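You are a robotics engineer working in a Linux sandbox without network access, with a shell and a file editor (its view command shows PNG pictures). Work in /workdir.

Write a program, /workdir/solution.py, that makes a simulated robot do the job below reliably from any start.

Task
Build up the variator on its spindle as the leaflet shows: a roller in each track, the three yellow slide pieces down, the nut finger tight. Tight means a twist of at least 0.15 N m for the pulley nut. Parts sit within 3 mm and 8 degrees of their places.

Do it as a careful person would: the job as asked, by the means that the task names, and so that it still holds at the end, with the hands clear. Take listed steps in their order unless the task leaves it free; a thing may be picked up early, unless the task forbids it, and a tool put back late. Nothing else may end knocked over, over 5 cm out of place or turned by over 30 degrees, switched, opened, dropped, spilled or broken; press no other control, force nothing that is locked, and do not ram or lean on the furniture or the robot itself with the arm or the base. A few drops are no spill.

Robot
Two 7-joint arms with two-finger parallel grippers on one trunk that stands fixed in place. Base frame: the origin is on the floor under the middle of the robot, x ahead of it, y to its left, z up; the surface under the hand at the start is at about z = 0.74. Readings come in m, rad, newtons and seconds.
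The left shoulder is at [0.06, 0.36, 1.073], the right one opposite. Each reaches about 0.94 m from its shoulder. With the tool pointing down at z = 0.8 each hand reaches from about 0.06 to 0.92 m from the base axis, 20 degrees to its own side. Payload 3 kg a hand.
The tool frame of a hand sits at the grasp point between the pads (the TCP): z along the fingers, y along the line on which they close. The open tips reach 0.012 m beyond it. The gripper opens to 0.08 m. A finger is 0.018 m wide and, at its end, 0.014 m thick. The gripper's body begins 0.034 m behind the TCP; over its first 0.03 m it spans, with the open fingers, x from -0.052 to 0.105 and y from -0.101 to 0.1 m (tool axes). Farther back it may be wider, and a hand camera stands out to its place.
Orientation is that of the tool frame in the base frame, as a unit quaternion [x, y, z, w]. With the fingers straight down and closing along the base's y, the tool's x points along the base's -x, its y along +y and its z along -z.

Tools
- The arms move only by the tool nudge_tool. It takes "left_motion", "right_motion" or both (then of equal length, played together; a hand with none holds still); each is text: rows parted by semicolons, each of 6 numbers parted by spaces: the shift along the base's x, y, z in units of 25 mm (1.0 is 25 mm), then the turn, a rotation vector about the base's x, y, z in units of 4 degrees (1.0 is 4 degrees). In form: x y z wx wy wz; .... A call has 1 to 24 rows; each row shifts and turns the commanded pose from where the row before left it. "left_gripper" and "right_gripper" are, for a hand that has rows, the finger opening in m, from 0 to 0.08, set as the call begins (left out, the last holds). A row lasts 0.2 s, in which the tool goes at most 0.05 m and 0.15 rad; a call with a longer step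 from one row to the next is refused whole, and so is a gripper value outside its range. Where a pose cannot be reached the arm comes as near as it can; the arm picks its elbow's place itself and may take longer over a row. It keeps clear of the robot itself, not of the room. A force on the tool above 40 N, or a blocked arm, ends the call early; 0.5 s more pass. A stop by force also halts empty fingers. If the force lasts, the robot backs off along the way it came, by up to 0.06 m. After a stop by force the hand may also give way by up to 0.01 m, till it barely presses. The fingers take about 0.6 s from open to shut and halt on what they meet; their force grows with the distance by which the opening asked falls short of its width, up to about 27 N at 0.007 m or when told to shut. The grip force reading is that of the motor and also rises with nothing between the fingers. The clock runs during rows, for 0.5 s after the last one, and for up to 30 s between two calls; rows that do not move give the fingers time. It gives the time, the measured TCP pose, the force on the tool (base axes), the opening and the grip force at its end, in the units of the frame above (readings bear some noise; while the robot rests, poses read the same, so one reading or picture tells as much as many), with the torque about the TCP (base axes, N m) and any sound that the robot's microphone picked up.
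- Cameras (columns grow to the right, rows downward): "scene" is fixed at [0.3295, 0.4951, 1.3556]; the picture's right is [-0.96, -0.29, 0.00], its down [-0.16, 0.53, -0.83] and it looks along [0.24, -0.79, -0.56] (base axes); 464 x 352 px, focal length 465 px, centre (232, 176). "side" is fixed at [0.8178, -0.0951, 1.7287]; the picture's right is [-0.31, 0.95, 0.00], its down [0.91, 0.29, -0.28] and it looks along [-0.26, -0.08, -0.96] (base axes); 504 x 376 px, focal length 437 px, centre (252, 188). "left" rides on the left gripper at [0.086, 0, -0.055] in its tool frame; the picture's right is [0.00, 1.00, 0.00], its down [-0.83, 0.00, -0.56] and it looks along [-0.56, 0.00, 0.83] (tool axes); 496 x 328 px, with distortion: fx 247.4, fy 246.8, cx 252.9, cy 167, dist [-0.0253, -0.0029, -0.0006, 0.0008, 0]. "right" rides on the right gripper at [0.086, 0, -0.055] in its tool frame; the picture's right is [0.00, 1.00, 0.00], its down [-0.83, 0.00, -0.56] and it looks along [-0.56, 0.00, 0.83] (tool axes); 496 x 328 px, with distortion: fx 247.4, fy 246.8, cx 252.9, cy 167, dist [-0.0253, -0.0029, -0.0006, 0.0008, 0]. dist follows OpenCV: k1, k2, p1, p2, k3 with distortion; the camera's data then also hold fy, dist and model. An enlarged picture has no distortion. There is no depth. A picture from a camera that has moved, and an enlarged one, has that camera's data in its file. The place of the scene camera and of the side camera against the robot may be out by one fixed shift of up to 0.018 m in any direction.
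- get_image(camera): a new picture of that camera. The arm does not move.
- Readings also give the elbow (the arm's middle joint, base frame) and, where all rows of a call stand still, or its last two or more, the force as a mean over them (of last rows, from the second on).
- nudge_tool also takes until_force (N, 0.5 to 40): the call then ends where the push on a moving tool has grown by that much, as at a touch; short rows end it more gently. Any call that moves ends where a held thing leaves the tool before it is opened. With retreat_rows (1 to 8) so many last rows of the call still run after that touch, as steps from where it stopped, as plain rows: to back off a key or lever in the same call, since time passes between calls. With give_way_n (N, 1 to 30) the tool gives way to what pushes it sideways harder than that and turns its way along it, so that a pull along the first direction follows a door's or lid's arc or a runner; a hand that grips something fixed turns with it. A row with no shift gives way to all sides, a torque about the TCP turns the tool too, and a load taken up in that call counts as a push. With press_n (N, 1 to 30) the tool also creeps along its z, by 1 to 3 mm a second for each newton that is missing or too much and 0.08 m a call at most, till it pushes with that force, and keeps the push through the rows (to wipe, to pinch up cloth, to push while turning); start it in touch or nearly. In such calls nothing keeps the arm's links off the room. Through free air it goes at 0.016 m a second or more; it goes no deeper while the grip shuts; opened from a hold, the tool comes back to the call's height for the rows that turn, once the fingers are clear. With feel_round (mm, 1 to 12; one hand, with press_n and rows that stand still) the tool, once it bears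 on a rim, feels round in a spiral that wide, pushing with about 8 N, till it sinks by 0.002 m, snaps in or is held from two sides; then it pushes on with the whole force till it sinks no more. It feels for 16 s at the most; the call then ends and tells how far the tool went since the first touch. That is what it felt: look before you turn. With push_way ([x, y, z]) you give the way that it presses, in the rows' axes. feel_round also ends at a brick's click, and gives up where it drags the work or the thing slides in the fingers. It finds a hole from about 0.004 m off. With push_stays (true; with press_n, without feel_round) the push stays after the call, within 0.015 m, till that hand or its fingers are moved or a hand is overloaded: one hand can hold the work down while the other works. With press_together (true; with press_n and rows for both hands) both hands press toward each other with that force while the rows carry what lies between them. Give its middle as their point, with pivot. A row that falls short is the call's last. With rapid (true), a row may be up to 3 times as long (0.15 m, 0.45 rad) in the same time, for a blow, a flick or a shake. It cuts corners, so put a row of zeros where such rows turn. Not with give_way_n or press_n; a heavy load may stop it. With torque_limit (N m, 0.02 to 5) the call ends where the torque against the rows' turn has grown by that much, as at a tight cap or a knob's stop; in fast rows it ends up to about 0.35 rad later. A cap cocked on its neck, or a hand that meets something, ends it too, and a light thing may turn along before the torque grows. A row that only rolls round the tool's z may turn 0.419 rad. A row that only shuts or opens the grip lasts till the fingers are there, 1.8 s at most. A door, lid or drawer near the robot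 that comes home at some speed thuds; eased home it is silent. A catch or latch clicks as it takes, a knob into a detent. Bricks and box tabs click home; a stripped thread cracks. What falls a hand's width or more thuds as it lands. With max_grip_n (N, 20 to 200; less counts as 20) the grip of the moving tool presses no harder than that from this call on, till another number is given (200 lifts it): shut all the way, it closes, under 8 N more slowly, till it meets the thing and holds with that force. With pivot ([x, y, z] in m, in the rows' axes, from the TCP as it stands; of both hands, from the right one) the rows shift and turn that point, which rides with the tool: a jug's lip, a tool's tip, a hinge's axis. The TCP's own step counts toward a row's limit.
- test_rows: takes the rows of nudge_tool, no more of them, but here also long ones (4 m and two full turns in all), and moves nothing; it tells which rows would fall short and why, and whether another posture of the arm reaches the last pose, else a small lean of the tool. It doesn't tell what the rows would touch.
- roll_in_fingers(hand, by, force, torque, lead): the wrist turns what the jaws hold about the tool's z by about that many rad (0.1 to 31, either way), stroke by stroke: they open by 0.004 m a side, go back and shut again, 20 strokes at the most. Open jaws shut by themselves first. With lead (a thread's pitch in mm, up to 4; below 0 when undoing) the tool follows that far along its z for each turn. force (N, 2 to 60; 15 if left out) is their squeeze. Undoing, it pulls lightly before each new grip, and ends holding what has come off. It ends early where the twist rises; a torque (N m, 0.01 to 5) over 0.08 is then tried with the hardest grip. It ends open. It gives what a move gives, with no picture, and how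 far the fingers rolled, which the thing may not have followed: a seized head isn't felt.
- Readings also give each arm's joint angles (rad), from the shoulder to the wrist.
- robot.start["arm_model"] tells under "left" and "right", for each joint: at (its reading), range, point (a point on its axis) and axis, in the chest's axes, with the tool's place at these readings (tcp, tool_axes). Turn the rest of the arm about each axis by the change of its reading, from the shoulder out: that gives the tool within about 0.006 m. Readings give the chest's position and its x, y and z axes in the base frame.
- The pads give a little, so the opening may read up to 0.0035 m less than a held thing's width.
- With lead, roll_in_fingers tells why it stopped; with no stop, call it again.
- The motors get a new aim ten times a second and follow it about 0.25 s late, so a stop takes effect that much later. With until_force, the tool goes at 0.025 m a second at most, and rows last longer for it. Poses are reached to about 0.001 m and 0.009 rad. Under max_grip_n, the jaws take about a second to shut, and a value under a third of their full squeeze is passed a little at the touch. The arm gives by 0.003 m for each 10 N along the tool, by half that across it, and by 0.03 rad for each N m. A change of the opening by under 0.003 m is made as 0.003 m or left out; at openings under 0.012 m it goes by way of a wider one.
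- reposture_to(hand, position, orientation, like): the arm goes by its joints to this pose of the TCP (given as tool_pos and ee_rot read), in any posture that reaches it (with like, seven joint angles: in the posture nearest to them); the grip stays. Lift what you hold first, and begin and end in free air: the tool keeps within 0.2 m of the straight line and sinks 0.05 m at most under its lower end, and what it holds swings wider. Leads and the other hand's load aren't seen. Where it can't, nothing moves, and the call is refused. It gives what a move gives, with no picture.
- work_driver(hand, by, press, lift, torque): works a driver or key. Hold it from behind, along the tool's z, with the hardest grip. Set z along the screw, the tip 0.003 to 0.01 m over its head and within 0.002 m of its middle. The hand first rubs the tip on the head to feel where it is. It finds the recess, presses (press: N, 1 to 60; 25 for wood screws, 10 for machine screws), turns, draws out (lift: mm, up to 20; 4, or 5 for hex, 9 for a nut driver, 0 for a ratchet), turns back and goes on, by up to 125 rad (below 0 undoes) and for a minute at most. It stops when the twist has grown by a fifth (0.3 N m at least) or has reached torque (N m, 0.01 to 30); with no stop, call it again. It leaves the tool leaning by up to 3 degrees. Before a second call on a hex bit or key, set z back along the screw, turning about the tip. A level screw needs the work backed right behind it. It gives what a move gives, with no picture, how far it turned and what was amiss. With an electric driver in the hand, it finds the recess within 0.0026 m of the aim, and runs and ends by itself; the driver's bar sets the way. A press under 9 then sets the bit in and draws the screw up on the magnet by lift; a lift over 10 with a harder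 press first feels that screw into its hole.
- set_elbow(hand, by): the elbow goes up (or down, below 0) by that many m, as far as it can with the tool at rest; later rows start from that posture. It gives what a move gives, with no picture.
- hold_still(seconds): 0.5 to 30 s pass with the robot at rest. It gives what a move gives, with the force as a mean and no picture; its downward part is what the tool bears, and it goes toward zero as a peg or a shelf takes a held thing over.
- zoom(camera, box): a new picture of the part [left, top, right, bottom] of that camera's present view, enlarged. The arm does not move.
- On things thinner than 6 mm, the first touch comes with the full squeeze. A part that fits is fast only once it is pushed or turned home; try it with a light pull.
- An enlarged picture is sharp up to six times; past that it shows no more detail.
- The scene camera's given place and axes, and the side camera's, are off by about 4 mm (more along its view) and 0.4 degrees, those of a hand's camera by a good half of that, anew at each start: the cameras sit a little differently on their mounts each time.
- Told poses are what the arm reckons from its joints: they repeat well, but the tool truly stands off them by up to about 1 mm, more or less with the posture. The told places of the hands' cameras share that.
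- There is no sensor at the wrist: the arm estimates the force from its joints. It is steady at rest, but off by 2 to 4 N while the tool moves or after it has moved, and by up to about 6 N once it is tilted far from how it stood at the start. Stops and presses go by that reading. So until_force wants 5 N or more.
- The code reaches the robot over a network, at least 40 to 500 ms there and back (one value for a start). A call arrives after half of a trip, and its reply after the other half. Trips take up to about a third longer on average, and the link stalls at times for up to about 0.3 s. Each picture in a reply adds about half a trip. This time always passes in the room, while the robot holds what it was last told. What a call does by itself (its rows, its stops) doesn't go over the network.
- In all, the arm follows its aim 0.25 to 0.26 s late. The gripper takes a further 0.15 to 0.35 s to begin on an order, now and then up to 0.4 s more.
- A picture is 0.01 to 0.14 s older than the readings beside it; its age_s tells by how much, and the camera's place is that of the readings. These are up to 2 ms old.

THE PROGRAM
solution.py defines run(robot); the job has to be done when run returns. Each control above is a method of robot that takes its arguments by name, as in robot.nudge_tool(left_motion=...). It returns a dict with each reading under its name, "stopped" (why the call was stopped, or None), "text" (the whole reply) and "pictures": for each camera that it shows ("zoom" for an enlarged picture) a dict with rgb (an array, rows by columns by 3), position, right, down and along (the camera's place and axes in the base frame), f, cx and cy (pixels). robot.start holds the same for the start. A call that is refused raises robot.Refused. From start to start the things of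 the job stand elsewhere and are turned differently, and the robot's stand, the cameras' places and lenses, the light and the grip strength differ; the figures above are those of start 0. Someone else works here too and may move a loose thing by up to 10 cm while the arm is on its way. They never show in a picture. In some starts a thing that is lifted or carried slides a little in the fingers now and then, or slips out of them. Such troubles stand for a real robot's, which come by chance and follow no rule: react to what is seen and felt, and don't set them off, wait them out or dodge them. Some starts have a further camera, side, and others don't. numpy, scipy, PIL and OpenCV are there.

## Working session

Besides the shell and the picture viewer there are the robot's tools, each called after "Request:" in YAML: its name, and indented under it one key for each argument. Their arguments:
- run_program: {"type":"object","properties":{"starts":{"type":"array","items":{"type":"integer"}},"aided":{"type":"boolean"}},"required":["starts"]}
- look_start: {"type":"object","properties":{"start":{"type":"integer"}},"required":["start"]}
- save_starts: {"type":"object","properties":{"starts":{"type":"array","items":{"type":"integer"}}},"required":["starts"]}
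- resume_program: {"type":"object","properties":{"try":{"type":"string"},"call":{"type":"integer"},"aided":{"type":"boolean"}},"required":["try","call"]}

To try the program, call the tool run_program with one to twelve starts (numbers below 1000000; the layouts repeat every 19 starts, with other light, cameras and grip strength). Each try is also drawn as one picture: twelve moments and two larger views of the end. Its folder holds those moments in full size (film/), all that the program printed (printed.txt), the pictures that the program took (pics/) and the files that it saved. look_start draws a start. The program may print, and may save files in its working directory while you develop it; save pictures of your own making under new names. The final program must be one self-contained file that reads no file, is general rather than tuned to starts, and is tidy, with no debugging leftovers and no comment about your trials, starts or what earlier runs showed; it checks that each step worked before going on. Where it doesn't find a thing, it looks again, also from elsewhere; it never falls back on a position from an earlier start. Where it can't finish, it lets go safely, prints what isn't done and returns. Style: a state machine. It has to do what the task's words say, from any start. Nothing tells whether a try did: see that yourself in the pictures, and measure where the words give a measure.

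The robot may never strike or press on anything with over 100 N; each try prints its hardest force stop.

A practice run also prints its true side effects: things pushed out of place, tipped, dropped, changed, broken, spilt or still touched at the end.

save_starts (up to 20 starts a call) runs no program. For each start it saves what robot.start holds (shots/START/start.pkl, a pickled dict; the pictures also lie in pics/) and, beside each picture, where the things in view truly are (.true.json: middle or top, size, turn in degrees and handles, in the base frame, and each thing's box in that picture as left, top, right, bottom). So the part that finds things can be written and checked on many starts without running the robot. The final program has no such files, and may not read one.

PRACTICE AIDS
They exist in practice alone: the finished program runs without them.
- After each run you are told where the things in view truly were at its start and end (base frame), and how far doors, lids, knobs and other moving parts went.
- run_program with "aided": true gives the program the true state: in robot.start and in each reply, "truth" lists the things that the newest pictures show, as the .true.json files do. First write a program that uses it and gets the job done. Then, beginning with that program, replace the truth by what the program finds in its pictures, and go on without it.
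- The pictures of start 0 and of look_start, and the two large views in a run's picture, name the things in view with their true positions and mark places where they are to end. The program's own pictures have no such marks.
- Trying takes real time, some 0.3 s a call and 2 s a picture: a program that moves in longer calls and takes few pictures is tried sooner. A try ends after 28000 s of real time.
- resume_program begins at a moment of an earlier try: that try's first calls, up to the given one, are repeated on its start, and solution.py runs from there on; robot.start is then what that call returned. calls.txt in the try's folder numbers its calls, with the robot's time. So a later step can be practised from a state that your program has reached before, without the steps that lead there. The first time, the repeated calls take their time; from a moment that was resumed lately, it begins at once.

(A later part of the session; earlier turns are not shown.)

```bash
cd /workdir/dev; cat p2_shapes.py p6_planner.py
```

```text
# ---------------------------------------------------------------- the shapes of the things, in mm

def fixture_solids():
    profile = [(0, 19.5), (55, 19.5), (55, 22.5), (7, 31.5), (7, 71.5), (6, 74.5), (6, 89.5), (4.55, 91.5), (0, 91.5)]
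    return [lathe(profile, 96), block(-49.7, 49.7, -49.7, 49.7, 0, 11.3)]


def boss_solids():
    return [lathe([(7.3, 0.85), (8.15, 0), (9.8, 0), (11.1, 1.3), (11.1, 28.8), (9.8, 30.1), (8.15, 30.1),
                   (7.3, 29.25), (7.3, 0.85)])]


def rib_solids():
    rib = capped([rectangle(43, 53, -2, 2, 12.5), rectangle(43, 53, -2, 2, 38), rectangle(44, 53, -1, 1, 40)])
    return [spun(rib, angle) for angle in (0, 120, 240)]


def sheave_solids():
    """The guide ribs stand at 0, 120 and 240 degrees, the roller tracks at 30 degrees from them."""
    solids = [lathe([(11.3, 0), (16, 0), (55, 10.5), (55, 30.2), (51.9, 30.2), (51.9, 11.5), (16, 11.5), (16, 28.2),
                     (15.4, 28.8), (11.3, 28.8), (11.3, 0)], 72)]
    ramp = capped([[(31, y, 11.5), (51.5, y, 11.5), (51.5, y, 29)] for y in (-7.6, 7.6)])
    for angle in range(30, 390, 60):
        solids += [spun(solid, angle) for solid in
                   (block(16, 51, 7.6, 8.9, 11.5, 22.3), block(16, 51, -8.9, -7.6, 11.5, 22.3), ramp)]
    return solids + rib_solids()


def roller_solids():
    """The axis lies along y, through the origin."""
    tube = lathe([(3.5, -7.1), (8.35, -7.1), (9.15, -6.3), (9.15, 6.3), (8.35, 7.1), (3.5, 7.1), (3.5, -7.1)], 40)
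    return [carry(pose(turn=(90 * DEG, 0, 0)), tube)]


def plate_solids():
    """The notches lie at 0, 120 and 240 degrees."""
    side = np.arcsin(6.5 / 51)
    third = [(38.7, -6.5, 0), (38.7, 6.5, 0)]
    third += [(51 * np.cos(a), 51 * np.sin(a), 0) for a in np.linspace(side, 120 * DEG - side, 24)]
    hub = [(14 * np.cos(a), 14 * np.sin(a), 0) for a in np.r_[-30, 30, np.linspace(31, 89, 24)] * DEG]
    outline, inner = (np.concatenate([spun(points, angle) for angle in (0, 120, 240)]) for points in (third, hub))
    up = 3 * UP
    return [np.array([inner, outline, outline + up, inner + up]),
            lathe([(15, 2), (15, 3), (15, 13.5), (14.5, 14), (7.8, 14), (7.3, 13.5), (7.3, 0)])]


def slide_solids():
    """The slot opens toward +x."""
    solids = [block(-7, -2.1, -8, 8, 6.3, 15),
              capped([rectangle(-4, -2.1, -4.8, 4.8, 0), rectangle(-5.4, -2.1, -6.1, 6.1, 2),
                      rectangle(-5.4, -2.1, -6.1, 6.1, 6.3)])]
    for k in (1, -1):
        solids += [block(-2.1, 6.5, 2.4 * k, 8 * k, 6.3, 15),
                   capped([rectangle(-2.1, 6.5, 3.1 * k, 4.8 * k, 0), rectangle(-2.1, 6.5, 2.4 * k, 6.1 * k, 2),
                           rectangle(-2.1, 6.5, 2.4 * k, 6.1 * k, 6.3)])]
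    return solids


def washer_solids():
    return [lathe([(6.3, 0), (14, 0), (14, 3), (6.3, 3), (6.3, 0)])]


def nut_solids():
    """Two of the flats face +y and -y."""
    corner = 19 / np.sqrt(3)
    return [lathe([(6, 0), (13, 0), (13, 1.2), (11.8, 2.1), (6, 2.1)]),
            np.array([ring(9, 2, 6), ring(corner, 2.1, 6), ring(corner, 12.4, 6), ring(9, 12.4, 6)]),
            lathe([(9.4, 12.4), (8.9, 13), (6, 13), (6, 0)])]


def pad_solids():
    """One fingertip in the tool's axes, its face at y = 0."""
    return [capped([rectangle(-8.8, 8.8, y0, y1, -7), rectangle(-8.8, 8.8, y0, y1, 8.1), rectangle(-4.5, 4.5, y0, y1, 11)])
            for y0, y1 in ((0, 9.3), (9.3, 14.3))]


def shank_solids():
    return [capped([rectangle(-9, 9, 8, 16, -7), rectangle(-11, 11, 19, 29, -25), rectangle(-11, 11, 12, 29, -38)])]


def palm_solids():
    return [block(-22, 22, -104, 104, -60, -34), block(-32, 32, -104, 104, -105, -60),
            block(-54, -28, -19, 19, -86, -44), block(74, 114, -16, 16, -88, -48), block(32, 74, -12, 12, -100, -64)]


def wrist_solids():
    return [lathe([(0, -270), (58, -270), (58, -105), (0, -105)], 16)]


FIXTURE = Shape(fixture_solids(), 1.6)
RIBS = Shape(rib_solids(), 0.8)
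PAD = Shape(pad_solids(), 0.6)
FINGER = Shape([solid * (1.04, 1.02, 1.04) - (0, 0.2, 0) for solid in pad_solids() + shank_solids()], 2)
PALM = Shape(palm_solids(), 5)
TIP = 12.5 * MM
TIP_SKIN = PAD.skin(3.5) + (0, 0, TIP - PAD.corners[:, 2].max())
FINGER_SKIN = np.concatenate([TIP_SKIN, Shape(shank_solids() + [block(-9, 9, 0, 14, -34, -7)], 2).skin(5)])
ARM_SKIN = np.concatenate([PALM.skin(7), Shape(wrist_solids(), 5).skin(30)])
FIXTURE_HULL = Hull(tube(0, 7, 0, 92), tube(0, 25, 0, 31.5), tube(0, 40, 19.5, 28), tube(0, 55, 19.5, 25),
                    brick(-50, 50, -50, 50, 0, 11.3), *(brick(52, 64, -6, 6, 0, 16, angle) for angle in range(45, 360, 90)))
SHEAVE_HULL = Hull(tube(0, 55, 0, 11.5), tube(0, 16, 0, 29), tube(52, 55, 0, 30.2),
                   *(brick(16, 51, -8.9, 8.9, 0, 22.3, angle) for angle in range(30, 360, 60)),
                   *(brick(45, 51, -7.6, 7.6, 0, 29, angle) for angle in range(30, 360, 60)),
                   *(brick(43, 53, -2, 2, 0, 40, angle) for angle in range(0, 360, 120)))
VARIATOR_HULL = Hull(tube(0, 55, 19.5, 73))


def both_fingers(points, gap):
    side = points + (0, gap / 2, 0)
    return np.concatenate([side, side * (1, -1, 1)])


# ---------------------------------------------------------------- the kinds of parts

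DOWN = pose(turn=(0, np.pi, 0))
MAT, GREY, GREEN, GOLD, WOOD, UNSEEN = range(6)
X, Y, Z = np.eye(3)
ALL_ROUND = ring(1, 0, 24)
Grip = namedtuple('Grip', 'centre axes width bite least', defaults=[1])


def pointing_down(position, yaw=0.0, pitch=0.0):
    """A tool pose; at yaw 0 the camera is on the robot's side, and a positive pitch lifts it."""
    return upright(*position, yaw) @ DOWN @ pose(turn=(0, pitch, 0))


@dataclass(eq=False)
class Kind:
    """What is known of one kind of part. Lengths are in mm and angles in degrees.

    grips: where the pads can take it, along which lines, and how far the tips go past that place,
        as a rule and at the least; it is fitted with the first one.
    seat: the radius and the height of its place, from the foot of the fixture.
    entry, drop: how far above its place it begins to engage, and from how far it may be let go.
    period: the turn after which it looks the same; spin: the axis about which it is round.
    fallen: the directions that point up when it has fallen over.
    lean: how far it may lean on a rest; tipping: the tilt from which it still drops upright.
    """
    name: str
    shape: Shape
    hull: Hull
    grips: list
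    seat: tuple
    entry: float
    drop: float
    count: int = 1
    period: float = 0
    spin: np.ndarray = None
    fallen: tuple = ()
    lean: float = 0
    tipping: float = 5

    def __post_init__(self):
        self.skin = self.shape.skin(5)

    def up(self, T):
        """The direction in it that points up when it is ready to be fitted."""
        if self.spin is Y:
            return unit(UP - T[..., 2:3, 1] * T[..., :3, 1] + 1e-6 * T[..., :3, 2])
        return T[..., :3, 2] * (np.where(T[..., 2:3, 2] < 0, -1, 1) if self.spin is Z else 1)

    def askew(self, T):
        return np.arccos(np.clip(self.up(T)[..., 2], -1, 1))

    def plainest(self, T):
        """Among the poses in which a round part looks the same, the one with a level axis across it."""
        if self.spin is None:
            return T
        axis = T[:3, 1] if self.spin is Y else self.up(T)
        level = unit(np.cross(axis + 1e-6 * X, UP))
        axes = [level, axis, np.cross(level, axis)] if self.spin is Y else [np.cross(level, axis), level, axis]
        return frame(carry(T, self.shape.middle), axes) @ pose(-self.shape.middle)

    def standing(self, T, level):
        """The pose moved up or down till the part bears on this level."""
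        return raised(T, level - carry(T, self.shape.corners)[:, 2].min())

    def turned(self, T, turn):
        middle = carry(T, self.shape.middle)
        return pose(middle, turn) @ pose(-middle) @ T

    def at_rest(self, T, level):
        """The nearest pose in which it lies still on this level."""
        ups = [self.up(T)] + [T[:3, :3] @ spun(unit(way), turn) for way in self.fallen for turn in range(0, 360, self.period or 360)]
        return self.standing(self.turned(T, turn_onto(max(ups, key=lambda up: up[2]), UP)), level)

    def ways_to_lie(self, point, level):
        """Rough poses about a point, for all the ways in which it may lie on this level."""
        ready = [upright(0, 0, 0, yaw * DEG) for yaw in np.arange(0, self.period or 1, 12)]
        poses = ready + [pose(turn=self.lean * DEG * axis) @ T for T in ready for axis in ring(1, 0, 8) if self.lean]
        poses += [pose(turn=yaw * DEG * UP) @ pose(turn=turn_onto(unit(way), UP))
                  for way in self.fallen for yaw in (np.arange(0, 360, 15) if way is not self.spin else [0])]
        return [self.standing(pose(point - carry(T, self.shape.middle)) @ T, level) for T in poses]


BOSS = Kind('boss', Shape(boss_solids(), 0.8, GREY, 0.25), Hull(tube(0, 11, 0, 30)),
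            [Grip((0, 0, 25), ALL_ROUND, 22, 5.5), Grip((0, 0, 5), [Y, -Y], 22, 5.5)],
            seat=(0, 30.2), entry=62, drop=8, spin=Z, fallen=(X,), tipping=23)
SHEAVE = Kind('sliding sheave', Shape(sheave_solids(), 1.5, GREY, 0.6), SHEAVE_HULL,
              [Grip((0, 0, 26.5), ALL_ROUND, 32, 3)], seat=(0, 30), entry=62, drop=4, period=120)
ROLLER = Kind('roller', Shape(roller_solids(), 0.6, GREEN, 0.9), Hull(tube(0, 9.15, -7.1, 7.1, pose(turn=90 * DEG * X))),
              [Grip((-2.3, 0, 0), [Y, -Y], 14, -2), Grip((0, 0, 0), [Y, -Y], 14, 4, -4.5), Grip((0, 0, 0), [X, -X], 18, 4),
               Grip((0, 0, 0), ALL_ROUND[:, (0, 2, 1)], 18, 3, -3)],
              seat=(28, 50), entry=14, drop=9.5, count=6, period=180, spin=Y, fallen=(Y, -Y), tipping=25)
PLATE = Kind('ramp plate', Shape(plate_solids(), 1.2, GREY, 0.7), Hull(tube(0, 51, 0, 2), tube(0, 15, 0, 14)),
             [Grip((0, 0, 10), ALL_ROUND, 30, 4)], seat=(0, 60.2), entry=32, drop=3, period=120, lean=7)
SLIDE = Kind('slide piece', Shape(slide_solids(), 0.6, GOLD, 0.9), Hull(brick(-7, 6.5, -8, 8, 0, 15)),
             [Grip((0, 0, 11.5), [Y, -Y], 16, 3.5), Grip((-0.25, 0, 11.5), [X, -X], 13.5, 3.5), Grip((0, 0, 7.5), [Z, -Z], 15, 4)],
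             seat=(44.9, 57), entry=14, drop=2.5, count=3, period=360, fallen=(X, -X, Y, -Y, -Z), tipping=23)
WASHER = Kind('washer', Shape(washer_solids(), 0.6, GREY, 0.6), Hull(tube(0, 14, 0, 3)),
              [Grip((0, 0, 1.5), ALL_ROUND, 28, 4, 0.5)], seat=(0, 74), entry=18, drop=8, spin=Z, lean=28, tipping=30)
NUT = Kind('nut', Shape(nut_solids(), 0.6, GOLD, 0.65), Hull(tube(0, 11, 0, 13), tube(0, 13, 0, 2)),
           [Grip((0, 0, 7.5), ALL_ROUND[2::4], 19, 3.5), Grip((0, 0, 1), ALL_ROUND, 26, 4, 2)],
           seat=(0, 77), entry=15, drop=10.5, period=60,
           fallen=(-Z, (0, 0.96, -0.28)), tipping=48)
STEPS = [BOSS, SHEAVE, ROLLER, PLATE, SLIDE, WASHER, NUT]


@dataclass(eq=False)
class Part:
    kind: Kind
    pose: np.ndarray
    seated: bool = False
    on_table: bool = True
    score: float = 1.0
    missed: list = field(default_factory=list)
    rechecks: int = 0

    @property
    def middle(self):
        return carry(self.pose, self.kind.shape.middle)


# ---------------------------------------------------------------- choosing grasps, places, viewpoints and routes

Grasp = namedtuple('Grasp', 'cost part pose tool hover width opening direct')
HOVER = 62 * MM
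SPARE = 10 * MM
MARGIN = 14 * MM
EASY = 25
DETOUR = 45
PITCHES = np.arange(-35, 51, 5) * DEG
SKEWS = np.array([0, -14, 14, -28, 28]) * DEG
SHIFTS = np.array([0, -5, 5]) * MM
LIFTS = np.array([0, 15, 30, 50, 75, 100, 130, 170, 220]) * MM
YAWS = np.arange(0, 360, 15) * DEG
NOTHING = np.zeros((0, 3))


def lacking(value, enough):
    """By how many mm a distance falls short."""
    return np.maximum(enough - value / MM, 0)


class Planner:
    """Weighs the ways in which the hand can do a thing; costs are in points, and lower is better."""

    def __init__(self, arm, bench):
        self.arm, self.bench, self.chain = arm, bench, arm.chain

    def room(self, tools, gap, hulls, load=NOTHING, aloft=False):
        """The hand's least distance from everything; the table counts for its tips and its load only when aloft."""
        bench, rooms = self.bench, []
        for some in np.array_split(tools, 1 + len(tools) // 200):
            low, high = carry(some, np.concatenate([both_fingers(FINGER_SKIN, gap), load])), carry(some, ARM_SKIN)
            floor = high[..., 2].min(1) - bench.table - BERTH
            if aloft:
                floor = np.minimum(floor, low[..., 2].min(1) - bench.table) - LITTER_HEIGHT
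            rooms.append(np.min([bench.clearance(low, hulls), bench.clearance(high, hulls, FAR + 2 * MM) - 2 * MM, floor], axis=0))
        return np.concatenate(rooms)

    def sight(self, tools, point, hulls):
        """How far the line from the camera to a point passes from everything."""
        rays = (tools @ self.arm.mount)[:, :3, 3] - point
        return self.bench.clearance(point + unit(rays)[:, None] * np.arange(16, 130, 4)[:, None] * MM, hulls)

    def workable(self, tools, hovers=None):
        """The postures at these poses, and whether the arm can come straight to each, from above as a rule."""
        angles, fine = self.chain.solve(np.concatenate([tools, raised(tools, HOVER) if hovers is None else hovers]))
        low, high = np.split(angles, 2)
        wrist_flips = (low[:, 5] * high[:, 5] < 0.005) & (np.maximum(np.abs(low[:, 4]), np.abs(high[:, 4])) > 0.7)
        return low, np.logical_and(*np.split(fine, 2)) & (np.abs(high - low).max(1) < 0.7) & ~wrist_flips

    def rate(self, part, poses, tools, grip, hulls, direct, spare=SPARE):
        """The possible ones among these grasps of a part, each with its cost."""
        bench, width = self.bench, grip.width * MM
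        tips = both_fingers(TIP_SKIN, width + spare)
        lift = np.maximum(bench.floor(part) + 0.3 * MM - carry(tools, tips)[..., 2].min(1), 0)
        tools = raised(tools, lift)
        hovers = backed(tools, HOVER) if part.on_table else raised(tools, HOVER)
        fine = lift <= max(grip.bite - grip.least, 0) * MM
        fine &= bench.clearance(carry(tools, np.concatenate([tips, both_fingers(TIP_SKIN, width)])), hulls) > 0.8 * MM
        if fine.any():
            fine[fine] = self.workable(tools[fine], hovers[fine])[1]
        if not fine.any():
            return []
        poses, tools, hovers = poses[fine], tools[fine], hovers[fine]
        room = self.room(tools, width + spare, hulls)
        cost = 0.5 * lacking(room, 10) ** 2 + 8 * lacking(bench.litter_clearance(carry(tools, tips)), 3)
        cost += 0.3 * tilt_of(tools @ DOWN) / DEG + 30 * np.abs(tools[:, 2, 1]) + DETOUR * (not direct)
        cost += lacking(self.sight(hovers, part.middle, hulls), 8) + 2 * np.abs(self.chain.solve(tools)[0] - self.arm.angles).max(1)
        for missed in part.missed:
            cost += 25 * (np.linalg.norm(difference(tools, missed) / np.repeat([10 * MM, 25 * DEG], 3), axis=1) < 1)
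        return [Grasp(cost[k], part, poses[k], tools[k], hovers[k], width, width + spare, direct)
                for k in np.flatnonzero(room > 0.8 * MM)]

    def direct_grasps(self, part, hulls):
        """The grasps with which the part can be fitted at once."""
        kind, grip = part.kind, part.kind.grips[0]
        if kind.askew(part.pose) > 40 * DEG:
            return []
        place = np.multiply(grip.centre, MM) + (TIP - grip.bite * MM) * UP
        holds = np.array([frame(place, [np.cross(UP, axis), axis, -UP]) for axis in grip.axes])
        if kind.seat[0]:
            holds = np.array([hold for hold in holds if self.chain.solve(self.bench.free_seats(part) @ hold)[1].any()])
        twins = [np.eye(4)]
        if kind is ROLLER:
            twins = [pose(turn=yaw * UP) @ pose(turn=roll * DEG * Y) for yaw in (0, np.pi) for roll in range(-30, 31, 10)]
        poses = np.repeat(kind.plainest(part.pose) @ np.array(twins), len(holds), axis=0)
        return self.rate(part, poses, poses @ np.tile(holds, (len(twins), 1, 1)), grip, hulls, True) if len(holds) else []

    def fetching_grasps(self, part, hulls, tight=False):
        """The best grasps with which a part can be set down elsewhere; tight ones open less, askew or off its middle."""
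        kind, place, grasps = part.kind, part.kind.plainest(part.pose), []
        grips = kind.grips[1:] if kind is ROLLER or kind is NUT and kind.askew(place) > 40 * DEG else kind.grips
        pitches = PITCHES[np.abs(PITCHES) < 31 * DEG] if kind in (SHEAVE, PLATE) else PITCHES
        for grip, skew in itertools.product(grips, SKEWS if tight else [0]):
            offsets = itertools.product(SHIFTS, [0], (grip.bite, grip.least + 0.5)) if tight else [(0, 0, grip.bite - 0.5)]
            ways = np.concatenate([pose(turn=np.outer(pitches, Y)) @ pose((x, y, bite * MM - TIP)) for x, y, bite in offsets])
            tools = []
            for axis in np.array(grip.axes) @ (upright(0, 0, 0, skew) @ place)[:3, :3].T:
                if abs(axis[2]) < (0.45 if tight else 0.15) and not (skew and len(grip.axes) > 6):
                    up = unit(UP - axis[2] * axis)
                    tools += list(frame(carry(place, np.multiply(grip.centre, MM)), [np.cross(up, axis), axis, -up]) @ ways)
            if tools:
                across = np.ptp(carry(place, kind.shape.corners) @ tools[0][:3, 1]) / MM if skew else grip.width
                poses = np.tile(place, (len(tools), 1, 1))
                grasps += self.rate(part, poses, np.array(tools), grip._replace(width=across), hulls, False,
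                                    SPARE / 2 if tight else SPARE)
        rated = []
        for grasp in sorted(grasps, key=lambda grasp: grasp.cost)[:60 if tight else 300]:
            held = inverse(grasp.tool) @ place
            setting = min(self.settings(part, held)[1][0], DETOUR if tight else np.inf)
            rated.append(grasp._replace(cost=grasp.cost + setting + tight * abs(carry(held, kind.shape.middle)[0]) / MM))
        return [grasp for grasp in rated if np.isfinite(grasp.cost)]

    def best_grasp(self, parts, fetch=False, at_its_turn=False):
        """The cheapest grasp of any of these parts, or None; with fetch, one for setting it aside."""
        hulls = self.bench.obstacles_at_its_turn if at_its_turn else self.bench.obstacles
        grasps = [] if fetch else [grasp for part in parts for grasp in self.direct_grasps(part, hulls(part))]
        if all(grasp.cost > DETOUR for grasp in grasps):
            grasps += [grasp for part in parts for grasp in self.fetching_grasps(part, hulls(part))]
        if all(grasp.cost > DETOUR + EASY for grasp in grasps) and not at_its_turn:
            grasps += [grasp._replace(cost=grasp.cost + EASY)
                       for part in parts for grasp in self.fetching_grasps(part, hulls(part), tight=True)]
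        return min(grasps, key=lambda grasp: grasp.cost, default=None)

    def settings(self, part, held, as_it_lay=False):
        """Tool poses that set a held part down at the origin, with their costs, best first.

        It is set upright; one that lies upside down is first laid on its side.
        """
        kind = part.kind
        up = (DOWN @ held)[:3, :3] @ part.pose[2, :3] if as_it_lay else kind.up(DOWN @ held)
        exact = np.clip(-np.arctan2(up[0], up[2]), PITCHES[0], PITCHES[-1])
        tools = pointing_down((0, 0, 0)) @ pose(turn=np.outer([exact] if as_it_lay else np.r_[PITCHES, exact], Y))
        low = np.concatenate([carry(held, kind.skin), TIP_SKIN])
        shift = -carry(tools @ held, kind.shape.middle[None])[:, 0]
        shift[:, 2] = np.maximum(-carry(tools, low)[..., 2].min(1), 7 * MM - carry(tools, PALM.corners)[..., 2].min(1))
        tools = pose(shift) @ tools
        off, tipping = kind.askew(tools @ held) / DEG * (not as_it_lay), kind.tipping
        if kind.askew(part.pose) > 135 * DEG:
            off, tipping = np.maximum(off - 90, 0), min(tipping, 28)
        fall = carry(tools @ held, kind.skin)[..., 2].min(1)
        cost = np.where(off > tipping, np.inf, 0.8 * off + 0.2 * tilt_of(tools @ DOWN) / DEG + 2 * fall / MM)
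        order = np.argsort(cost)
        return tools[order], cost[order]

    def clear_spots(self, part, hulls, avoid):
        """Places on the table where a part may stand, the most promising ones first and well apart."""
        bench, radius = self.bench, min(part.kind.shape.radius, 55 * MM)
        spots = bench.places(np.mgrid[0:bench.CELLS[0]:10, 0:bench.CELLS[1]:10].reshape(2, -1).T)
        edge = bench.read(bench.free, spots) - radius
        round_about = bench.clearance(spots[:, None] + 2 * MM * UP, hulls, 0.1) - radius
        cost = lacking(edge, 25) + lacking(round_about, 35) + 0.5 * lacking(bench.off_spindle(spots), 150)
        cost += 0.3 * lacking(0.12 - np.abs(np.linalg.norm((spots - self.chain.shoulder)[:, :2], axis=1) - 0.53), 0)
        cost += 30 * np.linalg.norm(spots - part.middle, axis=1) + 0.3 * lacking(spots[:, 1] - bench.wall, 130)
        cost[(edge < 2 * MM) | (round_about < 4 * MM)] = np.inf
        for spot in avoid:
            cost[np.linalg.norm((spots - spot)[:, :2], axis=1) < 30 * MM] = np.inf
        for _ in range(16):
            if np.isfinite(cost.min()):
                spot = spots[np.argmin(cost)]
                cost[np.linalg.norm(spots - spot, axis=1) < 35 * MM] = np.inf
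                yield spot

    def putting_down(self, part, held, width, avoid, as_it_lay=False):
        """The tool pose that sets a held part where it can best be taken again, or None."""
        kind, bench, best = part.kind, self.bench, (np.inf, None)
        hulls, load = bench.obstacles(part), carry(held, kind.skin)
        settings, costs = self.settings(part, held, as_it_lay)
        count = min(3, np.isfinite(costs).sum())
        settings = (pose(turn=np.outer(YAWS, UP))[:, None] @ settings[:count]).reshape(-1, 4, 4)
        for spot in self.clear_spots(part, hulls, avoid) if count else []:
            tools = pose(spot) @ settings
            angles, fine = self.workable(tools)
            room = self.room(tools, width + SPARE, hulls)
            hand = carry(tools, np.concatenate([PALM.corners, both_fingers(TIP_SKIN, width + SPARE)]))
            cost = np.tile(costs[:count], len(YAWS)) - costs[0] + np.abs(angles - self.arm.angles).max(1)
            cost += 0.3 * lacking(room, 12) ** 2 + 8 * lacking(bench.litter_clearance(hand), 5)
            cost[~fine | (room < 3 * MM)] = np.inf
            for k in np.argsort(cost)[:4]:
                if cost[k] < best[0] and self.corners(raised(tools[k], 30 * MM), hulls, load):
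                    total = cost[k] + self.retaking(Part(kind, kind.at_rest(tools[k] @ held, bench.table)), part)
                    best = min(best, (total, tools[k]), key=lambda choice: choice[0])
            if best[0] < EASY:
                break
        return best[1] if best[1] is not None or as_it_lay else self.putting_down(part, held, width, avoid, True)

    def retaking(self, then, part):
        """How hard it will be to take a part again from where it then lies, beyond what the way it lies entails."""
        hulls = self.bench.obstacles(part) + self.bench.obstacles_at_its_turn(part)
        grasps = self.direct_grasps(then, hulls) or self.fetching_grasps(then, hulls)
        return min((grasp.cost for grasp in grasps), default=300) - 2 * DETOUR * (then.kind.askew(then.pose) > 1)

    def viewpoint(self, part, unlike=None):
        """A tool pose with a clear view of a part, the present one if it will do; unlike is an eye to keep away from."""
        point, hulls, mount = part.middle, self.bench.obstacles(part), self.arm.mount
        nearest = 0.13 + part.kind.shape.radius
        tools = [pointing_down((0, 0, 0), yaw, pitch * DEG) for yaw in YAWS[::2] for pitch in (-20, 0, 20)]
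        tools = [pose(point - carry(tool @ mount, distance * Z)) @ tool for tool in tools for distance in (nearest, nearest + 0.06)]
        tools = np.array([self.arm.aim] + tools)
        angles, fine = self.chain.solve(tools)
        cameras = tools @ mount
        x, y, z = np.einsum('nij,ni->jn', cameras[:, :3, :3], point - cameras[:, :3, 3])
        fine[0] = (abs(x[0]) < 0.6 * z[0] and abs(y[0] + 0.1 * z[0]) < 0.36 * z[0] and z[0] < nearest + 0.08)
        cost = 2 * lacking(self.sight(tools, point, hulls), 8) + 2 * np.abs(angles - self.arm.angles).max(1)
        cost[1:] += 5 + 0.1 * tilt_of(tools[1:] @ DOWN) / DEG + 50 * (z[1:] - nearest)
        if unlike is not None:
            cost += 60 * np.maximum(unit(cameras[:, :3, 3] - point) @ unit(unlike - point) - 0.8, 0) / 0.2
        for k in np.argsort(np.where(fine, cost, np.inf))[:fine.sum()]:
            if k == 0 or self.room(tools[[k]], self.arm.gap, self.bench.obstacles(), aloft=True)[0] > MARGIN:
                return tools[k]
        raise Setback(f'there is no place from which to see the {part.kind.name}')

    def corners(self, end, hulls, load):
        """The poses over this one, or else over and beside it, that leave room to swing; with their postures."""
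        gap = self.arm.gap
        for aside in np.vstack([np.zeros(3), ring(20 * MM, 0, 8), ring(40 * MM, 0, 8)]):
            tools = pose(aside) @ raised(end, LIFTS[1:] if aside.any() else LIFTS)
            angles, fine = self.chain.solve(tools)
            fine[0] |= np.allclose(tools[0], self.arm.aim)
            fine = np.logical_and.accumulate(fine) & (self.room(tools, gap, hulls, load, True) > MARGIN)
            ways = [pose(np.outer((0.3, 0.6), tool[:3, 3] - end[:3, 3])) @ end for tool in tools]
            found = [(tools[k], angles[k]) for k in np.flatnonzero(fine)
                     if not aside.any() or self.room(ways[k], gap, hulls, load, True).min() > 2 * MM]
            if found:
                return found
        return []

    def route(self, start, target, hulls, load):
        """The lowest clear way: straight up, over by the joints, straight down. Gives its two corners and a posture."""
        pairs = itertools.product(self.corners(start, hulls, load), self.corners(target, hulls, load))
        for (first, leave), (second, arrive) in sorted(pairs, key=lambda pair: pair[0][0][2, 3] + pair[1][0][2, 3]):
            count = int(np.sum(np.abs(arrive - leave) * (0.7, 0.7, 0.5, 0.5, 0.3, 0.3, 0.12)) / (12 * MM)) + 3
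            path = self.chain.forward(np.linspace(leave, arrive, count))[0]
            if self.room(path, self.arm.gap, hulls, load, True).min() > MARGIN - 1 * MM:
                return first, second, arrive
        return None
```

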